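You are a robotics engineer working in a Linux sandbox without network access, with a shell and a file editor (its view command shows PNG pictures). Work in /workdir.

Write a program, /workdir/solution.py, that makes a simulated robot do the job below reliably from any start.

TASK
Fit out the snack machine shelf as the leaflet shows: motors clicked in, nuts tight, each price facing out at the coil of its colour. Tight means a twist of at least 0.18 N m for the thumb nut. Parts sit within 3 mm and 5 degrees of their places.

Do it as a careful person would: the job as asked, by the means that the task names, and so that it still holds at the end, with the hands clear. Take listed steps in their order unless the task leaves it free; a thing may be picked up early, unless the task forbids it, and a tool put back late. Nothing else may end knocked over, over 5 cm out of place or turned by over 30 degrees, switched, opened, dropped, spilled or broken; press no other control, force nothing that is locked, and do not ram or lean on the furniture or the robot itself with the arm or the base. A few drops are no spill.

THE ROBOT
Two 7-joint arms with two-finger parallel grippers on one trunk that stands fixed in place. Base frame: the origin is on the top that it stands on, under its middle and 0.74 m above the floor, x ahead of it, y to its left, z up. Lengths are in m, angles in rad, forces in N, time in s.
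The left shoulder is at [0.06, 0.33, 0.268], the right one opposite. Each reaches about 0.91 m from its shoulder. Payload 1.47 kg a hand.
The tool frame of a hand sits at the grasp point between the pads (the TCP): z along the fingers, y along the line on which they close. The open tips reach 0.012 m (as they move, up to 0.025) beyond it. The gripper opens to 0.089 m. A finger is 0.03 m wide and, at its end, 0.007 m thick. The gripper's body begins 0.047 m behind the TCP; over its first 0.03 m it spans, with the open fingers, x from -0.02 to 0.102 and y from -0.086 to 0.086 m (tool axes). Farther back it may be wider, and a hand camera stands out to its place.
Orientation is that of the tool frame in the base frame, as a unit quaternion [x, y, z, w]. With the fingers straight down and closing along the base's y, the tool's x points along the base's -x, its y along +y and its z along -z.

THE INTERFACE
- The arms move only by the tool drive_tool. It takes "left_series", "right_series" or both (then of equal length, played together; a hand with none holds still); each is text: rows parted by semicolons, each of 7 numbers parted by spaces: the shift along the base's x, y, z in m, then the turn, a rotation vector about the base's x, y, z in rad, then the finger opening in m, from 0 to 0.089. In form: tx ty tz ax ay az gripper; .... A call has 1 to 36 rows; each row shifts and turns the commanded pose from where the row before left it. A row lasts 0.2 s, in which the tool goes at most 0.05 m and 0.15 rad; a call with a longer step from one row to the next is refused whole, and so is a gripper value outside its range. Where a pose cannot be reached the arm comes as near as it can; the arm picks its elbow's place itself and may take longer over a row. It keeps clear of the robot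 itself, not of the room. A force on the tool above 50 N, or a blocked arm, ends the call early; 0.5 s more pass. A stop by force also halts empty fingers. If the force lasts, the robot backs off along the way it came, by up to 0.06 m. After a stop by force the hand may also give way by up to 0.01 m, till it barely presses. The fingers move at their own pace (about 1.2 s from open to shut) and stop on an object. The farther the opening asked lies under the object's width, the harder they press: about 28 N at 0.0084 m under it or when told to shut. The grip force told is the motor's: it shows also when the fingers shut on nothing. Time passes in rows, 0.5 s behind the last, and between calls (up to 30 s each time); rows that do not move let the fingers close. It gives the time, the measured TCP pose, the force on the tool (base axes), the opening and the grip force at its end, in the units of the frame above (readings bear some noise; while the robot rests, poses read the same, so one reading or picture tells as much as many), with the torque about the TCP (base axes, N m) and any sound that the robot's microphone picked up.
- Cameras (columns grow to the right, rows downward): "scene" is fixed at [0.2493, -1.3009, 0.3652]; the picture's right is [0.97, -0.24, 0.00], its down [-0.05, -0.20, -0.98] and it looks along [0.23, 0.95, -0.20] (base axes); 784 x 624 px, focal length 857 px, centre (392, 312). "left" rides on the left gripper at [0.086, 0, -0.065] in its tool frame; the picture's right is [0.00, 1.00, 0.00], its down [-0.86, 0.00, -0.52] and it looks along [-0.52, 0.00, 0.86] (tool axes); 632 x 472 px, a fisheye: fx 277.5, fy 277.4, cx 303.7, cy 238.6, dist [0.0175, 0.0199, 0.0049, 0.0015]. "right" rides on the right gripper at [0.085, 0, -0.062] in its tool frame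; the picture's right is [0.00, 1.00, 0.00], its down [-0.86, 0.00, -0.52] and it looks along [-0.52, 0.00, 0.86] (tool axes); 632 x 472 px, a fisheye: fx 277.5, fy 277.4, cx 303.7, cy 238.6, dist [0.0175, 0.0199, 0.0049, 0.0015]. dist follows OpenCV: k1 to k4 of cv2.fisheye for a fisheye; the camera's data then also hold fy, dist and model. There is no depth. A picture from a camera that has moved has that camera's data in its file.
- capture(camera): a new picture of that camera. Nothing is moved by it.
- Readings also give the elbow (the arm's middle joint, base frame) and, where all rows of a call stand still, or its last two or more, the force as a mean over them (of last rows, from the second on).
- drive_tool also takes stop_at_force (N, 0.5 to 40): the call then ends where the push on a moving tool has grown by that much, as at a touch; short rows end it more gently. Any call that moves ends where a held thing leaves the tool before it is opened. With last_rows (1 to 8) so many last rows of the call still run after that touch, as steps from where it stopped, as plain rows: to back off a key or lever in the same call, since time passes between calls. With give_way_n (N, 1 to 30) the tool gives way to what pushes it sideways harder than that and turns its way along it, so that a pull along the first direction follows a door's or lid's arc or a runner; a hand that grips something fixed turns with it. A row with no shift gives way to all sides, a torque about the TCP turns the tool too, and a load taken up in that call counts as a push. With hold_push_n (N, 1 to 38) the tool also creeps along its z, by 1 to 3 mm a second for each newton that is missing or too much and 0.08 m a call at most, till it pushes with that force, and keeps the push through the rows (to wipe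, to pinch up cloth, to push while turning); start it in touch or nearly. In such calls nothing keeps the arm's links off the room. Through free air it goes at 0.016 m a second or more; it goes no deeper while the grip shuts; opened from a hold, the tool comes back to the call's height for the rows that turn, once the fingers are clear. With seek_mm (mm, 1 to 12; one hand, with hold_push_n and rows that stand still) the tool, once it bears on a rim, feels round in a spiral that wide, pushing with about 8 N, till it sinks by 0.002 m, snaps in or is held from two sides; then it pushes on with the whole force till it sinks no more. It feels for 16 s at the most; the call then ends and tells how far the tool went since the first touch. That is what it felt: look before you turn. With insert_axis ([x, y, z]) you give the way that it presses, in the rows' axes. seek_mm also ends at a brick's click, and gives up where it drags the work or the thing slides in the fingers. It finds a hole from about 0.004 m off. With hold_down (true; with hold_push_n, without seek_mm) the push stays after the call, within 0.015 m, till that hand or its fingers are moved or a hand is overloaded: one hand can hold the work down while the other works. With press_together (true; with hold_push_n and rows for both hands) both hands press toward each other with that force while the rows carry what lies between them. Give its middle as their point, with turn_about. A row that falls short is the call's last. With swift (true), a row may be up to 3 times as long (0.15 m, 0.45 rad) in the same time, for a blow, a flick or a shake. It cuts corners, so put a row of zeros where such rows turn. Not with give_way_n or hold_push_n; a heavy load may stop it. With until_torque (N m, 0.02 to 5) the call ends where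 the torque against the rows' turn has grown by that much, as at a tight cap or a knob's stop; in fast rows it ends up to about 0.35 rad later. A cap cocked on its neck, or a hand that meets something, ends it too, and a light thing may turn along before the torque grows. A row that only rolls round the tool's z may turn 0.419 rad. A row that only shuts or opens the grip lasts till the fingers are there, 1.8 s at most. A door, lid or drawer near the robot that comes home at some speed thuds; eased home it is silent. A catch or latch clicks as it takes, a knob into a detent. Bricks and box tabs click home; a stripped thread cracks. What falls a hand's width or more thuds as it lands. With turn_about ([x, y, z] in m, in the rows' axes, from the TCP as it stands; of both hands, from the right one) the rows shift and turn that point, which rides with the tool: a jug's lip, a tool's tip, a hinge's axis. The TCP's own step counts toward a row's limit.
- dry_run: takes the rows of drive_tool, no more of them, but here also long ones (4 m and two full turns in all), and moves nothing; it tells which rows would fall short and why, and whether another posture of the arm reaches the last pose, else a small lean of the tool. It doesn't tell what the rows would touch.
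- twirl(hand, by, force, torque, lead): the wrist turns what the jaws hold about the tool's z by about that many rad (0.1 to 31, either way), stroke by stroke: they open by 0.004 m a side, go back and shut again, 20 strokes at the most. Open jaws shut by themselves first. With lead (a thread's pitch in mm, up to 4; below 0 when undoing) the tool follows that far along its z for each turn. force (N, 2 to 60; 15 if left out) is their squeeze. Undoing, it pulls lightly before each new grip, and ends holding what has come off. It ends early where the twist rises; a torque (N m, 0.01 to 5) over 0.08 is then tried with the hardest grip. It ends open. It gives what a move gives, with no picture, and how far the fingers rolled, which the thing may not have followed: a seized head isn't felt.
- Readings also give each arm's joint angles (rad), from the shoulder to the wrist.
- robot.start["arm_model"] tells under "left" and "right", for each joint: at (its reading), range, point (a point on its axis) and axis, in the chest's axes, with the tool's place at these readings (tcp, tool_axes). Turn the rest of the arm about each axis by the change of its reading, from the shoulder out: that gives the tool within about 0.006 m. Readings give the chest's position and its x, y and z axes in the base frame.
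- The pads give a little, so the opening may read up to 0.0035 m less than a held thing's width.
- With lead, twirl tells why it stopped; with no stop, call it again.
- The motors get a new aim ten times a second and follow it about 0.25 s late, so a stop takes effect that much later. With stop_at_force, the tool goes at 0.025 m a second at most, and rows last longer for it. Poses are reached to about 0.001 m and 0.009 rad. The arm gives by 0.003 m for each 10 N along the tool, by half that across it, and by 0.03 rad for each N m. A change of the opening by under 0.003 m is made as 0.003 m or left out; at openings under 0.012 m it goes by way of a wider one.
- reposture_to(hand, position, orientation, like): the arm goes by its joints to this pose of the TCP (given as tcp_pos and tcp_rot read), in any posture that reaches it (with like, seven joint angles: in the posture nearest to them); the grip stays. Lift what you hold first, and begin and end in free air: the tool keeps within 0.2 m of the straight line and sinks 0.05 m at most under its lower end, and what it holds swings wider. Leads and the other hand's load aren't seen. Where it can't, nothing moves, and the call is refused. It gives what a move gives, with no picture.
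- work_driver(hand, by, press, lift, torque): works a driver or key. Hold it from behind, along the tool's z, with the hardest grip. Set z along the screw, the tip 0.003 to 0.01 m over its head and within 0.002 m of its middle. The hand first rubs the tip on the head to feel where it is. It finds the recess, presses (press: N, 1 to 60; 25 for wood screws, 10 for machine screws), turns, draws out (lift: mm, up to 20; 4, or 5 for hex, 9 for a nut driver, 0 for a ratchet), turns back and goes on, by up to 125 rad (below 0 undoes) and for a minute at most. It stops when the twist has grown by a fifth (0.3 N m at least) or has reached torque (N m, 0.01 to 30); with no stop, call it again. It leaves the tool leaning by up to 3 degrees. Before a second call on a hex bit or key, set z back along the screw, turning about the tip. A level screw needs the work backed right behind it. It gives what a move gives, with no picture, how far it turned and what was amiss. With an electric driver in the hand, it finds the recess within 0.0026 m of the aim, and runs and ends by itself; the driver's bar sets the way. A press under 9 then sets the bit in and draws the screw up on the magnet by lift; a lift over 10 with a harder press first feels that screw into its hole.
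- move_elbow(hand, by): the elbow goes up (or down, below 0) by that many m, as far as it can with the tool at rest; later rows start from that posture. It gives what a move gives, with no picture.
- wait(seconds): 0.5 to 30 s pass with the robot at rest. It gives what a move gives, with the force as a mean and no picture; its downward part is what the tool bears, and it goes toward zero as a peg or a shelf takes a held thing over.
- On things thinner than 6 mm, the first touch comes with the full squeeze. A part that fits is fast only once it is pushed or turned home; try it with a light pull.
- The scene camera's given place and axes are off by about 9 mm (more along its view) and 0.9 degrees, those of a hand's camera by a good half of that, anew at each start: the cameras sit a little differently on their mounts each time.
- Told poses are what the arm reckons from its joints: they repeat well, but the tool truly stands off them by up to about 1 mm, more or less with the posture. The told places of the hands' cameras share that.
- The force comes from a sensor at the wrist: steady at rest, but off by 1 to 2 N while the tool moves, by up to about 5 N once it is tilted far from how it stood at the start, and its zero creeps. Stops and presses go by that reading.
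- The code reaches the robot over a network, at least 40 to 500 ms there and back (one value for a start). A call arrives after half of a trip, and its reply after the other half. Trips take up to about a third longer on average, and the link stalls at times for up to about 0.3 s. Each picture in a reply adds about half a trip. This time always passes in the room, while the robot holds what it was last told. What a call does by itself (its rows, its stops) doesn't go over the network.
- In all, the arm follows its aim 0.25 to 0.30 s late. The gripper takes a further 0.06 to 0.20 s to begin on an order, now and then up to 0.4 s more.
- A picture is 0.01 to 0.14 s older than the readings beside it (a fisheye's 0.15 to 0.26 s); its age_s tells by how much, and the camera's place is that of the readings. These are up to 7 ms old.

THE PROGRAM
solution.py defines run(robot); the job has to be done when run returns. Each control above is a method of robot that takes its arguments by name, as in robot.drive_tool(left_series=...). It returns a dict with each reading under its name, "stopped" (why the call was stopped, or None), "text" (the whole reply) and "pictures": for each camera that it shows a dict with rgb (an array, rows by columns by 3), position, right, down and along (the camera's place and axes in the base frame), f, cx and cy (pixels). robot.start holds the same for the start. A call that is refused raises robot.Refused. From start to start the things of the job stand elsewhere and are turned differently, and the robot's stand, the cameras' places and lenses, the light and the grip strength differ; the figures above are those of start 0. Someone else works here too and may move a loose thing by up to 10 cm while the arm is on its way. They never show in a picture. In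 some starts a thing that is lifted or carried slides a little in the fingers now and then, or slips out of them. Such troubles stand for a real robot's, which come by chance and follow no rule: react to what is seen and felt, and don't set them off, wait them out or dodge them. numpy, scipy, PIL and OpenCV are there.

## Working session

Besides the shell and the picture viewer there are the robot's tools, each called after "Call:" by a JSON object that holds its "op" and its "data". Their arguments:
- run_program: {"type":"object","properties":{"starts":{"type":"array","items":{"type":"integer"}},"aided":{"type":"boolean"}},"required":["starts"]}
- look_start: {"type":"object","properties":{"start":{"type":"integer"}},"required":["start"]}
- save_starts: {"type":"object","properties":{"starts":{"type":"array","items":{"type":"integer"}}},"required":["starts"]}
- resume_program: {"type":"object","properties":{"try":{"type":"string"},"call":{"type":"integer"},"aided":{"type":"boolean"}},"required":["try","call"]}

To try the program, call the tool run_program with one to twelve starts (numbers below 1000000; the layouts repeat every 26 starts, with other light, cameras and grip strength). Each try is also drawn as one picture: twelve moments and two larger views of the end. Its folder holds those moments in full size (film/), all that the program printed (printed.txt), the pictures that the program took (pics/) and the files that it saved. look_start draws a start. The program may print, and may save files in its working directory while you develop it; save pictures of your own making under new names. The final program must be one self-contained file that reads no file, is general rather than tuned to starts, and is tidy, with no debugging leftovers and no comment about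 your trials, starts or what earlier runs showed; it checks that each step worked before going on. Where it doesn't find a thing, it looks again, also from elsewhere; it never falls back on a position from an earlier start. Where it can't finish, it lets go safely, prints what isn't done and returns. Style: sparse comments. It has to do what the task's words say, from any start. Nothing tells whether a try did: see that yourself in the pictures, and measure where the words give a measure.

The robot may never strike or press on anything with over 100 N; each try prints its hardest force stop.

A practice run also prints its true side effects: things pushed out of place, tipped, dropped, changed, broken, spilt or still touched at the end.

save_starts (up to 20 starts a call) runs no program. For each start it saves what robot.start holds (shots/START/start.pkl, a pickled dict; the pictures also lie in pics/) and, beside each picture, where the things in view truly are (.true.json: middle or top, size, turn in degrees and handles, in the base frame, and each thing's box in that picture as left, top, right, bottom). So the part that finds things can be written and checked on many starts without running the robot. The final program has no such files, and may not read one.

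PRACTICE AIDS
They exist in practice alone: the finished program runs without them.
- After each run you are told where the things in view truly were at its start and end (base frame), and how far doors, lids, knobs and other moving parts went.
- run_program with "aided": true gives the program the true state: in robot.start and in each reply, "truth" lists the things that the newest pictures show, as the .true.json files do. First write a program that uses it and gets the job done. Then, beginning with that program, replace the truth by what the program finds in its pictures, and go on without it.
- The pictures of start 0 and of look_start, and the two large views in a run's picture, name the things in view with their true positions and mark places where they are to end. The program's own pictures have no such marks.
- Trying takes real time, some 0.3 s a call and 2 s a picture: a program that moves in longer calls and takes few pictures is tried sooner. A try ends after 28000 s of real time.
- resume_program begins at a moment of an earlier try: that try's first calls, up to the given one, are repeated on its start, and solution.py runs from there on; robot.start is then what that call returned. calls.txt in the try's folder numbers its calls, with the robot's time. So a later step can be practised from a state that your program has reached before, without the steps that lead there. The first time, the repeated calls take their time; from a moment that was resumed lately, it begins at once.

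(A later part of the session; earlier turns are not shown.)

```bash
cd /workdir; ls; wc solution.py; ls runs | tail -8; diff /tmp/final_034.py solution.py
```

```text
__pycache__
dev
pics
runs
shots
solution.py
src
start0
v
  2401  15368 126316 solution.py
034_start120
034_start121
034_start122
035_start121
036_start121
037_start121
038_start114
039_start106
2255c2255
<         """Turns the nut down a few strokes at a time, setting the hand back on the stud's axis in between."""
---
>         """Turns the nut down a few strokes at a time, held by its top so that the fingers pass the cover's handle."""
2258c2258,2260
<         home = np.r_[arm.pose[:2, 3], seated[2, 3] + 0.008 + tip(self.pick.grasp.width)]
---
>         home = np.r_[arm.pose[:2, 3], seated[2, 3] + 0.011 + tip(self.pick.grasp.width)]
>         if self.put is self.pick:
>             arm.set_jaw(0.036)
2259a2262,2263
>             if arm.jaw:
>                 arm.feel([hanging(home, heading(arm.pose))], 8, 0.002)
2261a2266,2268
>             arm.jaw = min(float(arm.read('opening')), 0.089)
>             if not 0.028 < arm.jaw < 0.042 or norm(arm.pose[:2, 3] - home[:2]) > 0.004:
>                 break
2264,2267c2271
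<             if arm.read('opening') < 0.028:
<                 break
<             arm.jaw = min(float(arm.read('opening')), 0.039)
<             arm.feel([hanging(home, heading(arm.pose))], 8, 0.002)
---
>         self.table.lose(self.table.shelf)
```

Call:
{"op": "run_program", "data": {"starts": [123,124,125,126,127,129,130,131,132,133]}}

```text
start 123: the program ran to its end; ended at 1219 s after 521 calls; force stops 0; side effects: none; picture: runs/040_start123/film.png
truly, at the start (base frame, m): snack machine shelf middle [0.403, -0.163, 0.039], turned -45.0 degrees; lane divider middle [0.037, 0.172, 0.036], turned -42.0 degrees; lane divider middle [0.069, 0.142, 0.036], turned -42.0 degrees; red snack coil middle [0.232, 0.015, 0.028], turned -46.0 degrees; red price tag middle [0.599, -0.408, 0.021], turned -47.0 degrees; yellow snack coil middle [0.178, 0.108, 0.028], turned -38.0 degrees; yellow price tag middle [0.519, -0.484, 0.021], turned -47.0 degrees; green snack coil middle [0.318, -0.014, 0.028], turned -44.0 degrees; green price tag middle [0.559, -0.446, 0.021], turned -47.0 degrees; motor cover middle [0.752, -0.285, 0.011], turned 16.0 degrees; coil motor middle [0.355, -0.437, 0.02], turned -136.0 degrees; coil motor middle [0.411, -0.396, 0.02], turned 133.0 degrees; coil motor middle [0.526, -0.326, 0.029], turned -11.0 degrees; thumb nut middle [0.485, -0.558, 0.008], turned -13.0 degrees; thumb nut middle [0.597, -0.57, 0.008], turned -155.0 degrees; leaflet middle [0.573, 0.064, 0.133], turned -46.0 degrees
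truly, at the end (base frame, m): snack machine shelf middle [0.403, -0.163, 0.039], turned -45.0 degrees; lane divider middle [0.415, -0.201, 0.034], turned -45.0 degrees; lane divider middle [0.364, -0.15, 0.034], turned -45.0 degrees; red snack coil middle [0.348, -0.115, 0.034], turned -45.0 degrees; red price tag middle [0.267, -0.196, 0.026], turned -45.0 degrees; yellow snack coil middle [0.399, -0.165, 0.034], turned -45.0 degrees; yellow price tag middle [0.318, -0.248, 0.026], turned -45.0 degrees; green snack coil middle [0.45, -0.217, 0.034], turned -45.0 degrees; green price tag middle [0.369, -0.298, 0.026], turned -45.0 degrees; motor cover middle [0.476, -0.09, 0.074], turned -45.0 degrees; coil motor middle [0.523, -0.144, 0.035], turned -45.0 degrees; coil motor middle [0.472, -0.093, 0.035], turned -45.0 degrees; coil motor middle [0.421, -0.042, 0.035], turned -45.0 degrees; thumb nut middle [0.449, -0.065, 0.075], turned -5.0 degrees; thumb nut middle [0.5, -0.116, 0.075], turned -161.0 degrees; price tag holder middle [0.559, -0.446, 0.008], turned -47.0 degrees
All parts are fitted.

start 124: the program ran to its end; ended at 1281 s after 524 calls; force stops 0; side effects: none; picture: runs/040_start124/film.png
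truly, at the start (base frame, m): snack machine shelf middle [0.37, -0.1, 0.039], turned -90.0 degrees; lane divider middle [0.375, 0.38, 0.036], turned -96.0 degrees; lane divider middle [0.371, 0.336, 0.036], turned -96.0 degrees; red snack coil middle [0.535, 0.263, 0.028], turned 175.0 degrees; red price tag middle [0.364, -0.385, 0.021], turned -89.0 degrees; yellow snack coil middle [0.313, 0.259, 0.028], turned -86.0 degrees; yellow price tag middle [0.254, -0.387, 0.021], turned -89.0 degrees; green snack coil middle [0.304, 0.069, 0.028], turned -96.0 degrees; green price tag middle [0.309, -0.386, 0.021], turned -89.0 degrees; motor cover middle [0.477, -0.449, 0.011], turned -81.0 degrees; coil motor middle [0.171, -0.15, 0.02], turned 164.0 degrees; coil motor middle [0.258, -0.293, 0.029], turned -83.0 degrees; coil motor middle [0.516, -0.264, 0.02], turned -113.0 degrees; thumb nut middle [0.326, -0.54, 0.008], turned 70.0 degrees; thumb nut middle [0.382, -0.484, 0.008], turned 155.0 degrees; leaflet middle [0.674, -0.1, 0.133], turned -90.0 degrees
truly, at the end (base frame, m): snack machine shelf middle [0.37, -0.1, 0.039], turned -90.0 degrees; lane divider middle [0.351, -0.136, 0.034], turned -90.0 degrees; lane divider middle [0.351, -0.064, 0.034], turned -90.0 degrees; red snack coil middle [0.365, -0.029, 0.034], turned -90.0 degrees; red price tag middle [0.25, -0.028, 0.026], turned -90.0 degrees; yellow snack coil middle [0.365, -0.1, 0.034], turned -90.0 degrees; yellow price tag middle [0.251, -0.1, 0.026], turned -90.0 degrees; green snack coil middle [0.365, -0.171, 0.034], turned -90.0 degrees; green price tag middle [0.25, -0.172, 0.026], turned -90.0 degrees; motor cover middle [0.473, -0.101, 0.074], turned -90.0 degrees; coil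 motor middle [0.469, -0.172, 0.035], turned -90.0 degrees; coil motor middle [0.469, -0.028, 0.035], turned -90.0 degrees; coil motor middle [0.469, -0.1, 0.035], turned -90.0 degrees; thumb nut middle [0.472, -0.136, 0.075], turned 109.0 degrees; price tag holder middle [0.311, -0.386, 0.008], turned -88.0 degrees; divider rack middle [0.373, 0.358, 0.011], turned -96.0 degrees
All parts are fitted.

start 125: the program ran to its end; ended at 1571 s after 595 calls; force stops 0; side effects: none; picture: runs/040_start125/film.png
truly, at the start (base frame, m): snack machine shelf middle [0.419, -0.134, 0.039], turned -42.0 degrees; lane divider middle [0.103, 0.157, 0.036], turned -47.0 degrees; lane divider middle [0.133, 0.124, 0.036], turned -47.0 degrees; red snack coil middle [0.193, 0.031, 0.028], turned -55.0 degrees; red price tag middle [0.523, -0.431, 0.021], turned -62.0 degrees; yellow snack coil middle [0.338, 0.212, 0.028], turned 142.0 degrees; yellow price tag middle [0.426, -0.483, 0.021], turned -62.0 degrees; green snack coil middle [0.282, -0.043, 0.028], turned -45.0 degrees; green price tag middle [0.474, -0.457, 0.021], turned -62.0 degrees; motor cover middle [0.754, -0.478, 0.011], turned -139.0 degrees; coil motor middle [0.337, -0.389, 0.02], turned 153.0 degrees; coil motor middle [0.449, -0.339, 0.02], turned 170.0 degrees; coil motor middle [0.565, -0.247, 0.02], turned -132.0 degrees; thumb nut middle [0.575, -0.472, 0.008], turned 120.0 degrees; thumb nut middle [0.595, -0.36, 0.008], turned -99.0 degrees; leaflet middle [0.62, 0.038, 0.133], turned -42.0 degrees
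truly, at the end (base frame, m): snack machine shelf middle [0.419, -0.134, 0.039], turned -42.0 degrees; lane divider middle [0.433, -0.173, 0.034], turned -42.0 degrees; lane divider middle [0.379, -0.125, 0.034], turned -42.0 degrees; red snack coil middle [0.363, -0.09, 0.034], turned -42.0 degrees; red price tag middle [0.285, -0.175, 0.026], turned -42.0 degrees; yellow snack coil middle [0.415, -0.138, 0.034], turned -42.0 degrees; yellow price tag middle [0.339, -0.224, 0.026], turned -42.0 degrees; green snack coil middle [0.468, -0.186, 0.034], turned -42.0 degrees; green price tag middle [0.392, -0.272, 0.026], turned -42.0 degrees; motor cover middle [0.488, -0.059, 0.074], turned 138.0 degrees; coil motor middle [0.485, -0.061, 0.035], turned -42.0 degrees; coil motor middle [0.431, -0.013, 0.035], turned -42.0 degrees; thumb nut middle [0.514, -0.082, 0.075], turned 130.0 degrees; thumb nut middle [0.46, -0.034, 0.075], turned -95.0 degrees; price tag holder middle [0.475, -0.457, 0.008], turned -62.0 degrees; leaflet middle [0.62, 0.038, 0.133], turned -42.0 degrees
motor: it has slid in the fingers and needs a new grip
green coil: stopped in row 6 (right hand): the held thing left the tool; the commanded pose is now the measured one
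All parts are fitted.

start 126: the program ran to its end; ended at 650 s after 307 calls; force stops 0; side effects: pressed on wall corridor with the arm or base; picture: runs/040_start126/film.png
truly, at the start (base frame, m): snack machine shelf middle [0.409, -0.159, 0.039], turned -48.0 degrees; lane divider middle [0.117, 0.217, 0.036], turned -42.0 degrees; lane divider middle [0.15, 0.187, 0.036], turned -42.0 degrees; red snack coil middle [0.212, 0.002, 0.028], turned -44.0 degrees; red price tag middle [0.564, -0.437, 0.021], turned -53.0 degrees; yellow snack coil middle [0.214, 0.135, 0.028], turned -52.0 degrees; yellow price tag middle [0.477, -0.504, 0.021], turned -53.0 degrees; green snack coil middle [0.278, -0.052, 0.028], turned -49.0 degrees; green price tag middle [0.521, -0.471, 0.021], turned -53.0 degrees; motor cover middle [0.779, -0.208, 0.011], turned 140.0 degrees; coil motor middle [0.384, -0.44, 0.02], turned -127.0 degrees; coil motor middle [0.467, -0.37, 0.029], turned -13.0 degrees; coil motor middle [0.579, -0.239, 0.02], turned -82.0 degrees; thumb nut middle [0.731, -0.518, 0.008], turned -48.0 degrees; thumb nut middle [0.616, -0.33, 0.008], turned -154.0 degrees; leaflet middle [0.554, 0.045, 0.133], turned -45.0 degrees
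truly, at the end (base frame, m): snack machine shelf middle [0.409, -0.158, 0.039], turned -48.0 degrees; lane divider middle [0.419, -0.198, 0.034], turned -48.0 degrees; lane divider middle [0.371, -0.145, 0.034], turned -48.0 degrees; red snack coil middle [0.212, 0.002, 0.028], turned -44.0 degrees; red price tag middle [0.564, -0.437, 0.021], turned -53.0 degrees; yellow snack coil middle [0.214, 0.135, 0.028], turned -52.0 degrees; yellow price tag middle [0.477, -0.504, 0.021], turned -53.0 degrees; green snack coil middle [0.278, -0.052, 0.028], turned -49.0 degrees; green price tag middle [0.521, -0.471, 0.021], turned -53.0 degrees; motor cover middle [0.779, -0.208, 0.011], turned 140.0 degrees; coil motor middle [0.449, -0.418, 0.02], turned -127.0 degrees; coil motor middle [0.434, -0.039, 0.035], turned -48.0 degrees; coil motor middle [0.482, -0.092, 0.035], turned -48.0 degrees; thumb nut middle [0.731, -0.518, 0.008], turned -48.0 degrees; thumb nut middle [0.616, -0.33, 0.008], turned -154.0 degrees; price tag holder middle [0.521, -0.471, 0.008], turned -53.0 degrees
divider: stopped in row 13 (left hand): the arm was blocked (forearm on something outside); the commanded pose is now the measured one
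divider: stopped in row 13 (left hand): the arm was blocked (forearm on something outside); the commanded pose is now the measured one
divider: stopped in row 11 (left hand): the arm was blocked (forearm on something outside); the commanded pose is now the measured one
divider: stopped in row 13 (left hand): the arm was blocked (forearm on something outside); the commanded pose is now the measured one
divider: stopped in row 4 (left hand): the arm was blocked (forearm on something outside); the commanded pose is now the measured one
motor: something has moved
motor: no place to look from
motor: no place to look from
motor: no place to look from
motor: no place to look from
motor: no place to look from
motor: no place to look from
motor: no place to look from
motor: no place to look from
motor: no place to look from
motor: no place to look from
motor: no place to look from
motor: no place to look from
motor: no place to look from
motor: no place to look from
motor: no place to look from
motor: no place to look from
motor: no place to look from
motor: no place to look from
motor: no place to look from
motor: no place to look from
motor: no place to look from
motor: no place to look from
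motor: no place to look from
motor: no place to look from
motor: no place to look from
motor: no place to look from
motor: no place to look from
motor: no place to look from
motor: no place to look from
Stopped: the motor cannot be fitted
Standing clear: the arm fell short
Standing clear: the arm fell short
Standing clear: the arm fell short
Standing clear: the arm fell short
Standing clear: the arm fell short
Not done: motor, red coil, yellow coil, green coil, cover, thumb nut, thumb nut, red price tag, yellow price tag, green price tag

start 127: the program ran to its end; ended at 1328 s after 538 calls; force stops 0; side effects: none; picture: runs/040_start127/film.png
truly, at the start (base frame, m): snack machine shelf middle [0.393, -0.106, 0.039], turned -42.0 degrees; lane divider middle [-0.029, 0.177, 0.036], turned -28.0 degrees; lane divider middle [0.01, 0.156, 0.036], turned -28.0 degrees; red snack coil middle [0.181, 0.059, 0.028], turned -47.0 degrees; red price tag middle [0.54, -0.318, 0.021], turned -43.0 degrees; yellow snack coil middle [0.162, 0.157, 0.028], turned -49.0 degrees; yellow price tag middle [0.466, -0.399, 0.021], turned -43.0 degrees; green snack coil middle [0.257, 0.014, 0.028], turned -43.0 degrees; green price tag middle [0.503, -0.359, 0.021], turned -43.0 degrees; motor cover middle [0.659, -0.349, 0.011], turned 47.0 degrees; coil motor middle [0.406, -0.333, 0.02], turned 94.0 degrees; coil motor middle [0.452, -0.268, 0.029], turned -51.0 degrees; coil motor middle [0.595, -0.226, 0.02], turned -61.0 degrees; thumb nut middle [0.531, -0.435, 0.008], turned -60.0 degrees; thumb nut middle [0.601, -0.518, 0.008], turned 14.0 degrees; price tag holder middle [0.503, -0.359, 0.008], turned -43.0 degrees
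truly, at the end (base frame, m): snack machine shelf middle [0.393, -0.106, 0.039], turned -42.0 degrees; lane divider middle [0.408, -0.144, 0.034], turned -42.0 degrees; lane divider middle [0.354, -0.096, 0.034], turned -42.0 degrees; red snack coil middle [0.337, -0.061, 0.034], turned -42.0 degrees; red price tag middle [0.26, -0.146, 0.026], turned -42.0 degrees; yellow snack coil middle [0.39, -0.11, 0.034], turned -42.0 degrees; yellow price tag middle [0.313, -0.194, 0.026], turned -42.0 degrees; green snack coil middle [0.443, -0.157, 0.034], turned -42.0 degrees; green price tag middle [0.366, -0.243, 0.026], turned -42.0 degrees; motor cover middle [0.463, -0.03, 0.074], turned 138.0 degrees; coil motor middle [0.513, -0.081, 0.035], turned -42.0 degrees; coil motor middle [0.406, 0.016, 0.035], turned -42.0 degrees; coil motor middle [0.46, -0.033, 0.035], turned -42.0 degrees; thumb nut middle [0.435, -0.006, 0.075], turned -53.0 degrees; thumb nut middle [0.489, -0.054, 0.075], turned 91.0 degrees; price tag holder middle [0.504, -0.358, 0.008], turned -43.0 degrees
motor: the grasp missed
green price tag: something has moved
All parts are fitted.

start 129: the program ran to its end; ended at 1435 s after 566 calls; force stops 0; side effects: none; picture: runs/040_start129/film.png
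truly, at the start (base frame, m): snack machine shelf middle [0.4, -0.15, 0.039], turned -46.0 degrees; lane divider middle [0.152, 0.231, 0.036], turned -42.0 degrees; lane divider middle [0.185, 0.202, 0.036], turned -42.0 degrees; red snack coil middle [0.206, 0.011, 0.028], turned -48.0 degrees; red price tag middle [0.619, -0.355, 0.021], turned -43.0 degrees; yellow snack coil middle [0.153, 0.07, 0.028], turned -45.0 degrees; yellow price tag middle [0.544, -0.435, 0.021], turned -43.0 degrees; green snack coil middle [0.266, -0.047, 0.028], turned -47.0 degrees; green price tag middle [0.582, -0.395, 0.021], turned -43.0 degrees; motor cover middle [0.77, -0.274, 0.011], turned -152.0 degrees; coil motor middle [0.43, -0.494, 0.02], turned 61.0 degrees; coil motor middle [0.481, -0.311, 0.02], turned 84.0 degrees; coil motor middle [0.557, -0.238, 0.029], turned -59.0 degrees; thumb nut middle [0.668, -0.518, 0.008], turned 140.0 degrees; thumb nut middle [0.693, -0.474, 0.008], turned -145.0 degrees; price tag holder middle [0.582, -0.395, 0.008], turned -43.0 degrees
truly, at the end (base frame, m): snack machine shelf middle [0.4, -0.15, 0.039], turned -46.0 degrees; lane divider middle [0.411, -0.19, 0.034], turned -46.0 degrees; lane divider middle [0.361, -0.138, 0.034], turned -46.0 degrees; red snack coil middle [0.347, -0.101, 0.034], turned -47.0 degrees; red price tag middle [0.264, -0.181, 0.026], turned -46.0 degrees; yellow snack coil middle [0.396, -0.153, 0.034], turned -46.0 degrees; yellow price tag middle [0.313, -0.232, 0.026], turned -46.0 degrees; green snack coil middle [0.446, -0.205, 0.034], turned -46.0 degrees; green price tag middle [0.363, -0.284, 0.026], turned -47.0 degrees; motor cover middle [0.475, -0.079, 0.074], turned -46.0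 degrees; coil motor middle [0.521, -0.134, 0.035], turned -46.0 degrees; coil motor middle [0.471, -0.082, 0.035], turned -46.0 degrees; coil motor middle [0.421, -0.03, 0.035], turned -46.0 degrees; thumb nut middle [0.499, -0.105, 0.075], turned -179.0 degrees; thumb nut middle [0.449, -0.053, 0.075], turned -85.0 degrees; price tag holder middle [0.582, -0.394, 0.008], turned -43.0 degrees
cover: the grasp missed
thumb nut: stopped in row 15 (right hand): the held thing left the tool; the commanded pose is now the measured one
thumb nut: the nut does not get tight
All parts are fitted.

start 130: the program ran to its end; ended at 1156 s after 480 calls; force stops 0; side effects: none; picture: runs/040_start130/film.png
truly, at the start (base frame, m): snack machine shelf middle [0.407, -0.161, 0.039], turned -46.0 degrees; lane divider middle [0.158, 0.264, 0.036], turned -58.0 degrees; lane divider middle [0.181, 0.227, 0.036], turned -58.0 degrees; red snack coil middle [0.222, 0.017, 0.028], turned -45.0 degrees; red price tag middle [0.481, -0.397, 0.021], turned -47.0 degrees; yellow snack coil middle [0.158, 0.072, 0.028], turned -42.0 degrees; yellow price tag middle [0.401, -0.472, 0.021], turned -47.0 degrees; green snack coil middle [0.3, -0.023, 0.028], turned -46.0 degrees; green price tag middle [0.441, -0.435, 0.021], turned -47.0 degrees; motor cover middle [0.818, -0.274, 0.011], turned 171.0 degrees; coil motor middle [0.302, -0.483, 0.02], turned 77.0 degrees; coil motor middle [0.495, -0.295, 0.029], turned -35.0 degrees; coil motor middle [0.59, -0.254, 0.02], turned 28.0 degrees; thumb nut middle [0.594, -0.448, 0.008], turned -162.0 degrees; thumb nut middle [0.622, -0.387, 0.008], turned -25.0 degrees; leaflet middle [0.524, 0.09, 0.133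], turned -48.0 degrees
truly, at the end (base frame, m): snack machine shelf middle [0.407, -0.161, 0.039], turned -46.0 degrees; lane divider middle [0.418, -0.201, 0.034], turned -46.0 degrees; lane divider middle [0.368, -0.149, 0.034], turned -46.0 degrees; red snack coil middle [0.354, -0.113, 0.034], turned -46.0 degrees; red price tag middle [0.271, -0.192, 0.026], turned -46.0 degrees; yellow snack coil middle [0.403, -0.165, 0.034], turned -46.0 degrees; yellow price tag middle [0.321, -0.244, 0.026], turned -46.0 degrees; green snack coil middle [0.453, -0.217, 0.034], turned -46.0 degrees; green price tag middle [0.37, -0.296, 0.026], turned -46.0 degrees; motor cover middle [0.482, -0.091, 0.074], turned 134.0 degrees; coil motor middle [0.528, -0.145, 0.035], turned -46.0 degrees; coil motor middle [0.429, -0.041, 0.035], turned -46.0 degrees; coil motor middle [0.478, -0.093, 0.035], turned -46.0 degrees; thumb nut middle [0.506, -0.116, 0.075], turned -159.0 degrees; thumb nut middle [0.456, -0.064, 0.075], turned -9.0 degrees; price tag holder middle [0.441, -0.435, 0.008], turned -47.0 degrees
All parts are fitted.

start 131: the program ran to its end; ended at 1416 s after 613 calls; force stops 0; side effects: none; picture: runs/040_start131/film.png
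truly, at the start (base frame, m): snack machine shelf middle [0.367, -0.107, 0.039], turned -92.0 degrees; lane divider middle [0.395, 0.403, 0.036], turned -112.0 degrees; lane divider middle [0.378, 0.363, 0.036], turned -112.0 degrees; red snack coil middle [0.284, 0.169, 0.028], turned -92.0 degrees; red price tag middle [0.389, -0.409, 0.021], turned -93.0 degrees; yellow snack coil middle [0.411, 0.275, 0.028], turned -89.0 degrees; yellow price tag middle [0.279, -0.404, 0.021], turned -93.0 degrees; green snack coil middle [0.315, 0.073, 0.028], turned -91.0 degrees; green price tag middle [0.334, -0.406, 0.021], turned -93.0 degrees; motor cover middle [0.537, -0.443, 0.011], turned -159.0 degrees; coil motor middle [0.14, -0.163, 0.02], turned -48.0 degrees; coil motor middle [0.289, -0.299, 0.02], turned 19.0 degrees; coil motor middle [0.466, -0.304, 0.02], turned 2.0 degrees; thumb nut middle [0.267, -0.477, 0.008], turned -131.0 degrees; thumb nut middle [0.196, -0.497, 0.008], turned -137.0 degrees; leaflet middle [0.649, -0.031, 0.133], turned -89.0 degrees
truly, at the end (base frame, m): snack machine shelf middle [0.366, -0.106, 0.039], turned -92.0 degrees; lane divider middle [0.345, -0.142, 0.034], turned -92.0 degrees; lane divider middle [0.347, -0.07, 0.034], turned -92.0 degrees; red snack coil middle [0.363, -0.034, 0.034], turned -92.0 degrees; red price tag middle [0.248, -0.03, 0.026], turned -91.0 degrees; yellow snack coil middle [0.36, -0.106, 0.034], turned -92.0 degrees; yellow price tag middle [0.246, -0.102, 0.026], turned -92.0 degrees; green snack coil middle [0.359, -0.177, 0.034], turned -92.0 degrees; green price tag middle [0.244, -0.174, 0.026], turned -92.0 degrees; motor cover middle [0.468, -0.11, 0.074], turned -93.0 degrees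; coil motor middle [0.464, -0.109, 0.035], turned -92.0 degrees; coil motor middle [0.466, -0.037, 0.035], turned -92.0 degrees; thumb nut middle [0.469, -0.073, 0.075], turned -147.0 degrees; thumb nut middle [0.466, -0.145, 0.075], turned -135.0 degrees; price tag holder middle [0.334, -0.406, 0.008], turned -93.0 degrees; divider rack middle [0.387, 0.383, 0.011], turned -112.0 degrees
motor: it has slid in the fingers and needs a new grip
cover: stopped in row 7 (right hand): the held thing left the tool; the commanded pose is now the measured one
thumb nut: the nut does not get tight
All parts are fitted.

start 132: the program ran to its end; ended at 497 s after 238 calls; force stops 0; side effects: none; picture: runs/040_start132/film.png
truly, at the start (base frame, m): snack machine shelf middle [0.388, -0.215, 0.039], turned -96.0 degrees; lane divider middle [0.491, 0.297, 0.036], turned -104.0 degrees; lane divider middle [0.48, 0.254, 0.036], turned -104.0 degrees; red snack coil middle [0.402, 0.06, 0.028], turned -88.0 degrees; red price tag middle [0.385, -0.521, 0.021], turned -113.0 degrees; yellow snack coil middle [0.455, 0.153, 0.028], turned -81.0 degrees; yellow price tag middle [0.283, -0.479, 0.021], turned -113.0 degrees; green snack coil middle [0.329, -0.03, 0.028], turned -94.0 degrees; green price tag middle [0.334, -0.5, 0.021], turned -113.0 degrees; motor cover middle [0.492, -0.574, 0.011], turned 110.0 degrees; coil motor middle [0.181, -0.442, 0.02], turned 167.0 degrees; coil motor middle [0.302, -0.4, 0.029], turned -76.0 degrees; coil motor middle [0.534, -0.401, 0.02], turned -68.0 degrees; thumb nut middle [0.277, -0.653, 0.008], turned -128.0 degrees; thumb nut middle [0.322, -0.597, 0.008], turned 56.0 degrees; leaflet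 middle [0.654, -0.137, 0.133], turned -94.0 degrees
truly, at the end (base frame, m): snack machine shelf middle [0.388, -0.215, 0.039], turned -96.0 degrees; lane divider middle [0.366, -0.249, 0.034], turned -96.0 degrees; lane divider middle [0.374, -0.178, 0.034], turned -96.0 degrees; red snack coil middle [0.402, 0.06, 0.028], turned -88.0 degrees; red price tag middle [0.385, -0.521, 0.021], turned -113.0 degrees; yellow snack coil middle [0.455, 0.153, 0.028], turned -81.0 degrees; yellow price tag middle [0.283, -0.479, 0.021], turned -113.0 degrees; green snack coil middle [0.329, -0.03, 0.028], turned -94.0 degrees; green price tag middle [0.334, -0.5, 0.021], turned -113.0 degrees; motor cover middle [0.492, -0.574, 0.011], turned 110.0 degrees; coil motor middle [0.181, -0.442, 0.02], turned 167.0 degrees; coil motor middle [0.494, -0.154, 0.035], turned -96.0 degrees; coil motor middle [0.486, -0.226, 0.035], turned -96.0 degrees; thumb nut middle [0.277, -0.653, 0.008], turned -128.0 degrees; thumb nut middle [0.322, -0.597, 0.008], turned 56.0 degrees; price tag holder middle [0.334, -0.5, 0.008], turned -113.0 degrees
motor: the grasp missed
motor: no place to look from
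motor: no place to look from
motor: no place to look from
motor: no place to look from
motor: no place to look from
motor: no place to look from
motor: no place to look from
motor: no place to look from
motor: no place to look from
motor: no place to look from
motor: no place to look from
motor: no place to look from
motor: no place to look from
motor: no place to look from
motor: no place to look from
motor: no place to look from
motor: no place to look from
motor: no place to look from
motor: no place to look from
motor: no place to look from
motor: no place to look from
motor: no place to look from
motor: no place to look from
motor: no place to look from
motor: no place to look from
motor: no place to look from
motor: no place to look from
motor: no place to look from
motor: no place to look from
Stopped: the motor cannot be fitted
Not done: motor, red coil, yellow coil, green coil, cover, thumb nut, thumb nut, red price tag, yellow price tag, green price tag

start 133: the program ran to its end; ended at 1624 s after 728 calls; force stops 0; side effects: none; picture: runs/040_start133/film.png
truly, at the start (base frame, m): snack machine shelf middle [0.425, -0.127, 0.039], turned -42.0 degrees; lane divider middle [0.072, 0.184, 0.036], turned -64.0 degrees; lane divider middle [0.091, 0.144, 0.036], turned -64.0 degrees; red snack coil middle [0.215, 0.008, 0.028], turned -45.0 degrees; red price tag middle [0.693, -0.347, 0.021], turned -60.0 degrees; yellow snack coil middle [0.155, 0.064, 0.028], turned -44.0 degrees; yellow price tag middle [0.598, -0.402, 0.021], turned -60.0 degrees; green snack coil middle [0.282, -0.043, 0.028], turned -45.0 degrees; green price tag middle [0.645, -0.375, 0.021], turned -60.0 degrees; motor cover middle [0.829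, -0.237, 0.011], turned -106.0 degrees; coil motor middle [0.269, -0.432, 0.02], turned 159.0 degrees; coil motor middle [0.284, -0.332, 0.02], turned 141.0 degrees; coil motor middle [0.594, -0.226, 0.02], turned -42.0 degrees; thumb nut middle [0.403, -0.455, 0.008], turned -97.0 degrees; thumb nut middle [0.571, -0.532, 0.008], turned 94.0 degrees; leaflet middle [0.593, 0.051, 0.133], turned -45.0 degrees
truly, at the end (base frame, m): snack machine shelf middle [0.425, -0.127, 0.039], turned -42.0 degrees; lane divider middle [0.439, -0.165, 0.034], turned -42.0 degrees; lane divider middle [0.386, -0.117, 0.034], turned -42.0 degrees; red snack coil middle [0.369, -0.082, 0.034], turned -42.0 degrees; red price tag middle [0.291, -0.167, 0.026], turned -42.0 degrees; yellow snack coil middle [0.421, -0.13, 0.034], turned -42.0 degrees; yellow price tag middle [0.344, -0.215, 0.026], turned -42.0 degrees; green snack coil middle [0.475, -0.179, 0.034], turned -42.0 degrees; green price tag middle [0.398, -0.264, 0.026], turned -43.0 degrees; motor cover middle [0.495, -0.052, 0.074], turned -42.0 degrees; coil motor middle [0.545, -0.103, 0.035], turned -42.0 degrees; coil motor middle [0.492, -0.054, 0.035], turned -42.0 degrees; coil motor middle [0.438, -0.006, 0.035], turned -42.0 degrees; thumb nut middle [0.467, -0.027, 0.075], turned -85.0 degrees; thumb nut middle [0.521, -0.076, 0.075], turned 175.0 degrees; price tag holder middle [0.645, -0.375, 0.008], turned -60.0 degrees
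motor: stopped in row 5 (right hand): the held thing left the tool; the commanded pose is now the measured one
motor: stopped in row 4 (right hand): the held thing left the tool; the commanded pose is now the measured one
motor: it has slid in the fingers and needs a new grip
green coil: stopped in row 9 (right hand): the held thing left the tool; the commanded pose is now the measured one
cover: it is not in its seat
All parts are fitted.
```

```bash
cd /workdir; cp solution.py /tmp/final_040.py; rm -rf /tmp/src_040; cp -r src /tmp/src_040; wc -l src/*; ls dev; cat src/e_arm.py
```

```text
    76 src/a_math.py
   100 src/b_shape.py
    62 src/c_kin.py
   245 src/d_parts.py
   367 src/e_arm.py
   260 src/f_view.py
   308 src/g_find.py
   402 src/h_cell.py
   235 src/i_plan.py
   217 src/j_act.py
   129 src/k_job.py
  2401 total
base.py
build.sh
chk.py
ck.py
coilT.pkl
colours.pkl
e1.py
e2.py
e3.py
e4.py
e4r.py
e5r.py
ed.py
gl.py
held.py
kin0.py
lf.py
lf2.py
lib.py
m1.pkl
m1.py
m2.pkl
m2.py
m3.pkl
m3.py
m4.py
m5.py
m6.py
m7.py
m8.py
m9.py
meas.py
mem.py
mk.sh
mont.py
nuts.sh
ov.py
p1.py
pk.py
pr.sh
ptile.py
rect.py
s1.py
sc.py
sim.py
simall.sh
sum.sh
t1.py
t10.py
t11.py
t12.py
t13.py
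t14.py
t15.py
t16.py
t17.py
t18.py
t19.py
t2.py
t20.py
t21.py
t22.py
t23.py
t24.py
t25.py
t26.py
t27.py
t28.py
t29.py
t3.py
t30.py
t31.py
t32.py
t33.py
t34.py
t35.py
t36.py
t4.py
t40.py
t41.py
t42.py
t43.py
t5.py
t6.py
t7.py
t8.py
t9.py
tile.py
v1.py
v2.py
v3.py
v4.py
v5.py
v6.py
x0.py
x1.py
x2.py
z_dev.py


# ---------------------------------------------------------------- arms

class Snag(Exception):
    """A step did not go as planned."""


class Refusal(Snag):
    """The robot would not do it, and nothing moved."""


BALL = np.array([unit(v) for v in itertools.product((-1, 0, 1), repeat=3) if any(v)])
LINK_RADII = np.array([55, 50, 65, 65, 66, 54, 54, 54, 54, 50, 46, 46, 48, 60, 58, 50]) * MM
BERTH = 0.175, 0.21  # the least and the safe distance of a wrist from the other arm's column and upper arm
STRIDES = np.array([0.7, 0.6, 0.7, 0.7, 1.0, 1.0, 1.8])  # over longer ones the robot may pick a way of its own
RISES = np.array([0, 0.012, 0.024, 0.036, 0.05, 0.07, 0.09, 0.12, 0.16, 0.2, 0.25, 0.3])


def corners_of(boxes):
    return np.concatenate([boxes[:, [0, 1, 2], pick] for pick in itertools.product((0, 1), repeat=3)])


def boxes_gap(boxes, points, most=0.03):
    """The least distance from any of the boxes to any of the points, which are given as three rows."""
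    boxes = boxes.astype(np.float32)
    for axis in range(3):
        points = points[:, (points[axis] > boxes[:, axis, 0].min() - most) & (points[axis] < boxes[:, axis, 1].max() + most)]
    squares = sum(np.maximum(np.maximum(boxes[:, axis, :1] - points[axis], points[axis] - boxes[:, axis, 1:]), 0) ** 2
                  for axis in range(3))
    return float(squares.min(initial=most ** 2)) ** 0.5


def between(start, end, reach, swing=0.13):
    """Poses along a straight move, at most reach and swing apart."""
    step, roll = end[:3, 3] - start[:3, 3], untwist(end @ inv(start))[3:]
    count = int(max(1, np.ceil(norm(step) / reach), np.ceil(norm(roll) / swing)))
    return [frame(Rotation.from_rotvec(roll * s).as_matrix() @ start[:3, :3], start[:3, 3] + step * s)
            for s in np.arange(1, count + 1) / count]


def thinned(poses):
    """As few of some closely spaced poses as will do for rows."""
    rows = [poses[0]]
    for T, ahead in zip(poses[1:], poses[2:]):
        step = untwist(inv(rows[-1]) @ ahead)
        if norm(step[:3]) > 0.036 or norm(step[3:]) > 0.14:
            rows += between(rows[-1], T, 0.045, 0.145)
    return rows + between(rows[-1], poses[-1], 0.045, 0.145)


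def alike(q0, q1):
    """Whether the arm gets from one posture to the other by itself, with no swing of its elbow or flip of its wrist."""
    return (np.abs(q0 - q1)[[2, 4, 6]] < (0.5, 1.2, 2.6)).all() and min(q0[5], q1[5]) > 0.25 and max(q0[3], q1[3]) < 2.9


def shortest(joints, places, firsts, lasts, clear, tries):
    """The cheapest chain of postures whose legs prove clear. The first ones may begin it and the next end it, at a cost."""
    a, b, count = len(firsts), len(firsts) + len(lasts), len(joints)
    costs = np.zeros((count + 2, count + 2))
    costs[:count, :count] = 0.1 + norm(places[:, None] - places) + 0.1 * norm(joints[:, None] - joints)
    costs[:, :a] = costs[a:b] = 0
    costs[count, :a], costs[a:b, count + 1] = np.add(firsts, 0.1), np.add(lasts, 0.1)
    proven = set()
    for _ in range(tries):
        before, chain = dijkstra(costs, indices=count, return_predecessors=True)[1], [count + 1]
        while chain[0] >= 0 and chain[0] != count:
            chain.insert(0, before[chain[0]])
        if chain[0] < 0:
            break
        for leg in zip(chain[1:-2], chain[2:-1]):
            if leg not in proven and not clear(*joints[list(leg)]):
                costs[leg] = 0
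                break
            proven.add(leg)
        else:
            return list(joints[chain[1:-1]])
    return None


class Surroundings:
    """What an arm has to keep clear of: points on things, the table top and the walls."""

    def __init__(self, points, column, floor, walls, posts):
        self.points, self.floor, self.walls = np.vstack([points, column]).T.astype(np.float32, 'C'), floor, walls
        self.tree, self.posts = cKDTree(points), posts

    def berth(self, centres):
        wrist = np.concatenate([centres[:, -3:], 2 * centres[:, -1:] - centres[:, -2:-1]], 1)
        return norm(wrist[:, :, None] - self.posts).min((1, 2))

    def room_gap(self, points):
        return (self.walls[:, 2] - points[:, :2] @ self.walls[:, :2].T).min(initial=1.0)

    def gap(self, T, boxes, hull, most):
        hull, back = carry(T, hull), inv(T).astype(np.float32)
        gap = min(hull[:, 2].min() - self.floor, self.room_gap(hull))
        return gap if gap < 0 else min(gap, boxes_gap(boxes, back[:3, :3] @ self.points + back[:3, 3:], most))

    def hand_gap(self, T, opening, most=0.03):
        boxes = hand_boxes(opening)
        return self.gap(T, boxes, corners_of(boxes), most)

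    def load_gap(self, T, kind, most=0.03):
        return self.gap(T, kind.bounds[None], kind.hull, most)

    def links_gap(self, centres):
        gaps = np.minimum(self.tree.query(centres, distance_upper_bound=0.2)[0], centres[..., 2] - self.floor)
        walls = (self.walls[:, 2] - centres[..., :2] @ self.walls[:, :2].T).min(-1, initial=1.0)
        return (np.minimum(gaps, walls) - LINK_RADII).min(-1)


class Arm:
    def __init__(self, robot, state, name):
        self.robot, self.state, self.name = robot, state, name
        self.chain = Chain(state['arm_model'][name], frame(np.array(state['chest axes']).T, state['chest position']))
        self.aim, self.jaw, self.load = self.pose, min(self.read('opening'), 0.089), None
        self.column, self.camera, self.sounds = Thing(COLUMN, shift(*self.chain.shoulder[:2])), None, ''

    def read(self, key):
        return np.array(self.state[f'{self.name}_{key}'], float)

    @property
    def pose(self):
        return frame(Rotation.from_quat(self.read('tcp_rot')).as_matrix(), self.read('tcp_pos'))

    @property
    def joints(self):
        return self.read('joint angles')

    @property
    def hand(self):
        return Thing(hand_kind(int(round(self.read('opening') / MM))), self.pose)

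    def posts(self, q=None):
        """Points along the column and, given a posture, the upper arm."""
        column = np.linspace(self.chain.shoulder * (1, 1, 0), self.chain.shoulder, 8)
        return column if q is None else np.vstack([column, np.linspace(column[-1], self.chain.forward(q)[1][0, 3], 8)])

    def links(self, q):
        """The centres of balls that cover the arm; the last three are its wrist."""
        T, points, axes = self.chain.forward(q)
        shoulder, elbow, wrist, flange = points[:, 0], points[:, 3], points[:, 5], T[:, :3, 3] - 0.165 * T[:, :3, 2]
        upper = [shoulder + (points[:, 2] - shoulder) * along + axes[:, 1] * aside
                 for along, aside in ((0, 0.052), (0.3, 0.04), (0.45, 0), (0.8, 0))]
        inward = -self.chain.sense * axes[:, 4]
        bend = wrist + inward * 0.265
        fore = [elbow + (bend - elbow) * along - axes[:, 3] * aside
                for along, aside in ((0, 0), (0, 0.064), (0.5, 0.062), (1, 0.055), (1, 0))]
        fore += [wrist + inward * back - axes[:, 5] * aside for back, aside in ((0.19, 0), (0.13, 0.015), (0.07, 0.05), (0, 0.042))]
        return np.stack(upper + fore + [wrist, flange - 0.075 * T[:, :3, 2], flange], 1)

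    def cloud(self, q):
        """Points on the hand and on the space round the links that the robot keeps the other arm out of."""
        balls = self.links(q)[0][:, None] + (LINK_RADII[:, None, None] + 0.02) * BALL
        boxes = hand_boxes(self.read('opening'))
        hand = boxes.mean(2)[:, None] + np.ptp(boxes, axis=2)[:, None] / 2 * np.sign(BALL)
        return np.vstack([balls.reshape(-1, 3), carry(self.chain.forward(q)[0][0], hand.reshape(-1, 3))])

    def postures(self, goals, around=None):
        """The handiest joint angles for each tool pose and their cost, which is infinite out of reach."""
        goals = np.array(goals).reshape(-1, 4, 4)
        best, costs = np.zeros((len(goals), 7)), np.full(len(goals), np.inf)
        for swing, wrist in ((0, 0), (0, 1.3), (0, -1.3), (0.5, 0), (-0.5, 0), (0.85, 0.7), (-0.85, -0.7)):
            pending = np.flatnonzero(costs > 0.5 + 2 * abs(swing))
            if len(pending):
                q, found = self.chain.settle(goals[pending], self.chain.seeds(goals[pending], swing, wrist), 18)
                q[:, [0, 4, 6]] = wrap(q[:, [0, 4, 6]])
                gap = around.links_gap(self.links(q)) if around else 1.0
                cost = np.where(found & (gap > 0.012), self.strain(q) + 3 * np.exp(-np.abs(gap) / 0.025), np.inf)
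                better = cost < costs[pending]
                best[pending[better]], costs[pending[better]] = q[better], cost[better]
        return best, costs

    def nearby(self, goal, q):
        """The joint angles for a tool pose in the same posture as q, if there are any."""
        q, found = self.chain.settle(goal[None], q[None])
        return q[0] if found[0] and self.strain(q)[0] < np.inf else None

    def strain(self, q):
        room = self.chain.room(q)
        tight = np.maximum(1 - room / (0.3, 0.3, 0.3, 0.2, 0.5, 0.3, 0.55), 0)
        cost = (4 * (tight ** 2).sum(1) + 2 * np.abs(q[:, 2]) + 2 * q[:, 2] ** 2 + 0.3 * q[:, 4] ** 2
                + 4 * np.exp(-(q[:, 5] / 0.25) ** 2) + 2 * (q[:, 5] < 0) + 3 * np.maximum(1 - q[:, 3], 0))
        return np.where(room.min(1) > 0.05, cost, np.inf)

    def path(self, q0, q1):
        """Closely spaced joint angles from one posture to another, and the tool's poses there."""
        places = self.chain.forward(np.linspace(q0, q1, 5))[0][:, :3, 3]
        joints = np.linspace(q0, q1, int(max(norm(np.diff(places, axis=0)).sum() / 0.011, np.abs(q1 - q0).max() / 0.07)) + 2)
        return joints, self.chain.forward(joints)[0]

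    def vias(self, q0, q1, level):
        """Postures scattered about the way between two others, and about the first if that is cramped."""
        random, count = np.random.default_rng(0), 150
        shares = np.clip(random.uniform((0, -0.7, -0.7), (1, 1.7, 1.7), (count, 3)), 0, 1)
        seeds, scatter = q0 + (q1 - q0) * shares[:, (0, 1, 1, 1, 1, 1, 2)], random.uniform(0.2, 1, count)
        seeds[:, 6] += scatter * random.normal(0, 0.6, count)
        poses = self.chain.forward(seeds)[0]
        outward = poses[:, :2, 3] - self.chain.shoulder[:2]
        radius = np.abs(norm(outward) + scatter * random.normal(-0.04, 0.08, count) - 0.17) + 0.17
        poses[:, :2, 3] = self.chain.shoulder[:2] + unit(outward) * radius[:, None]
        poses[:, 2, 3] = level + 0.3 * random.uniform(0.3, 1, count) ** 2
        joints, found = self.chain.settle(poses, seeds, 12)
        joints = np.vstack([joints[found], q0 + random.normal(0, 0.45, (count * (self.strain(q0[None])[0] > 8), 7))])
        return joints[self.chain.room(joints).min(1) > 0.1]

    def route(self, around, start, q0, goal, q1, opening, load=None, squeeze=0.0):
        """Postures along a short clear way, the first above the start and the last above the goal.

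        The load is a kind and its pose in the hand."""
        ends = np.array([start[:3, 3], goal[:3, 3]])
        margin = (0.016 + 0.05 * load[0].shape.radius if load and alike(q0, q1) else 0.022) - squeeze
        elbow_room = min(0.005, around.links_gap(self.links(q0))[0] - 0.003) - squeeze
        berth = min(BERTH[1], around.berth(self.links([q0, q1])).min() - 0.006)

        def roomy(joints):
            centres = self.links(joints)
            return (around.links_gap(centres) > elbow_room) & (around.berth(centres) > berth)

        def free(T, most=np.inf):
            need = min(most, margin, 0.002 + 0.5 * norm(ends - T[:3, 3]).min())
            return (around.hand_gap(T, opening, 1.01 * need) > need
                    and (not load or around.load_gap(T @ load[1], load[0], 1.01 * need) > need))

        def clear(a, b):
            joints, poses = self.path(a, b)
            return all(free(poses[i]) for i in np.argsort((np.arange(len(poses)) * 0.382 + 0.5) % 1)) and roomy(joints).all()

        def above(T, q):
            poses, stops = np.array([moved(T, rise * Z) for rise in RISES]), []
            joints, found = self.chain.settle(poses, np.tile(q, (len(RISES), 1)))
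            found = found & (self.chain.room(joints).min(1) > 0.01) & roomy(joints) | (RISES == 0)
            for T, q, rise, reached in zip(poses, joints, RISES, found):
                if reached and free(T):
                    stops.append((q, rise))
                elif not reached or stops and rise > 0.05 and not free(T, 0.003):
                    break
            return stops

        firsts, lasts = above(start, q0), above(goal, q1)
        for wide in (False, True) if firsts and lasts else ():
            if wide:
                firsts, lasts, margin = firsts[::3], lasts[::3], min(margin, 0.016)
            nodes = [q for q, _ in firsts + lasts]
            if wide:
                vias = self.vias(q0, q1, ends[:, 2].min())
                vias = vias[roomy(vias)]
                nodes += [q for q, T in zip(vias, self.chain.forward(vias)[0]) if free(T)]
            found = shortest(np.array(nodes), self.chain.forward(nodes)[0][:, :3, 3],
                             [rise for _, rise in firsts], [rise for _, rise in lasts], clear, 500 if wide else 70)
            if found:
                return found
        return None

    def call(self, control, **arguments):
        try:
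            self.state.update({'heard': None, **getattr(self.robot, control)(**arguments)})
        except self.robot.Refused as refusal:
            raise Refusal(refusal) from None
        self.sounds += self.state['heard'] or ''
        return self.state['stopped']

    def drive(self, poses, jaw=None, **options):
        """Plays tool poses as rows and tells why the call stopped, if it did."""
        self.jaw = self.jaw if jaw is None else jaw
        stopped = None
        for first in range(0, len(poses), 36):
            rows = []
            for T in poses[first:first + 36]:
                rows.append([*(T[:3, 3] - self.aim[:3, 3]), *untwist(T @ inv(self.aim))[3:], self.jaw])
                self.aim = T
            series = '; '.join(' '.join(f'{v:.5f}' for v in row) for row in rows)
            stopped = self.call('drive_tool', **{self.name + '_series': series}, **options)
            if stopped:
                break
        self.catch_up(stopped or 'hold_push_n' in options)
        return stopped

    def catch_up(self, fully):
        lag = untwist(inv(self.aim) @ self.pose)
        if fully:
            self.aim = self.pose
        elif norm(self.read('wrist_force')) < 5:
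            self.aim = self.aim @ twist(lag * (1 if norm(lag[:3]) > 0.0035 or norm(lag[3:]) > 0.035 else 0.15))

    def follow(self, poses, jaw=None):
        for _ in range(2):
            stopped = self.drive(poses, jaw)
            miss = untwist(inv(poses[-1]) @ self.pose)
            if stopped:
                raise Snag(stopped)
            if norm(miss[:3]) < 0.004 and norm(miss[3:]) < 0.04:
                return
            if norm(miss[:3]) > 0.012:
                break
            poses = between(self.aim, poses[-1], 0.005)
        raise Snag('the arm fell short')

    def glide(self, goal, reach=0.03, jaw=None):
        self.follow(between(self.aim, goal, reach), jaw)

    def feel(self, goals, force, reach=0.004):
        """Moves through the goals until it touches something, and tells whether it did."""
        stopped = self.drive([T for a, b in zip([self.aim, *goals], goals) for T in between(a, b, reach)], stop_at_force=force)
        if stopped and 'force' not in stopped:
            raise Snag(stopped)
        return bool(stopped)

    def close_in(self, goal, way, last, force, beyond=0.0):
        """Feels its way to the goal, making up for its lag before the last stretch; tells how far short it stopped."""
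        if not self.feel([moved(goal, -way * max(last + 0.006, 0.7 * (goal - self.aim)[:3, 3] @ way)), moved(goal, -way * (last + 0.004))], force):
            aim = goal @ inv(self.pose) @ self.aim
            self.feel([moved(aim, -way * last), moved(aim, way * beyond)], force, 0.002)
        return (goal - self.pose)[:3, 3] @ way

    def set_jaw(self, opening):
        self.drive([self.aim], opening)

    def way(self, around, goal, q, jaw=None, squeeze=0.0):
        opening, load = max(jaw or 0, self.read('opening')), self.load and (self.load.kind, self.load.pose)
        return self.route(around, self.aim, self.joints, goal, q, opening, load, squeeze)

    def strays(self, around, knots):
        """Whether the links would come nearer to things than planned if the robot chose the elbow's place along the way."""
        q = self.chain.settle(self.chain.forward(knots[0])[0], self.joints[None], 30, range(7))[0]
        for a, b in zip(knots, knots[1:]):
            for planned, T in zip(*self.path(a, b)):
                q = self.chain.settle(T[None], q, 2, range(7))[0]
                if around.links_gap(self.links(q))[0] < min(0.03, around.links_gap(self.links(planned))[0] - 0.005):
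                    return True
        return False

    def travel(self, around, goal, q, jaw=None, replans=2):
        knots = None if q is None else self.way(around, goal, q, jaw) or self.way(around, goal, q, jaw, 0.01)
        if knots is None:
            raise Snag('no clear way')
        tops = self.chain.forward(knots)[0]
        by_rows = self.load and alike(self.joints, q) and not self.strays(around, knots)
        rows = between(self.aim, tops[0], 0.025)
        for first, last in zip(knots, knots[1:]):
            by_joints = not by_rows and np.abs(last - first).max() > 0.35
            stops = np.linspace(first, last, 2 + int(by_joints * (np.abs(last - first) / STRIDES).max()))
            for a, b in zip(stops, stops[1:]):
                poses = self.path(a, b)[1]
                if by_joints:
                    if rows and norm(untwist(inv(self.aim) @ rows[-1]) * (1, 1, 1, 0.1, 0.1, 0.1)) > 0.003:
                        self.follow(rows)
                    rows = []
                    if replans and np.abs(self.joints - a).max() > 0.7:
                        return self.travel(around, goal, q, jaw, replans - 1)
                    if self.reposture(poses[-1], b):
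                        continue
                rows += thinned(poses)
        self.follow(rows + [tops[-1]] + between(tops[-1], goal, 0.025), jaw)

    def reposture(self, goal, q):
        try:
            stopped = self.call('reposture_to', hand=self.name, position=goal[:3, 3].tolist(), like=q.tolist(),
                                orientation=Rotation.from_matrix(goal[:3, :3]).as_quat().tolist())
        except Refusal:
            return False
        self.aim = goal
        self.catch_up(stopped)
        if stopped:
            raise Snag(stopped)
        return True
```

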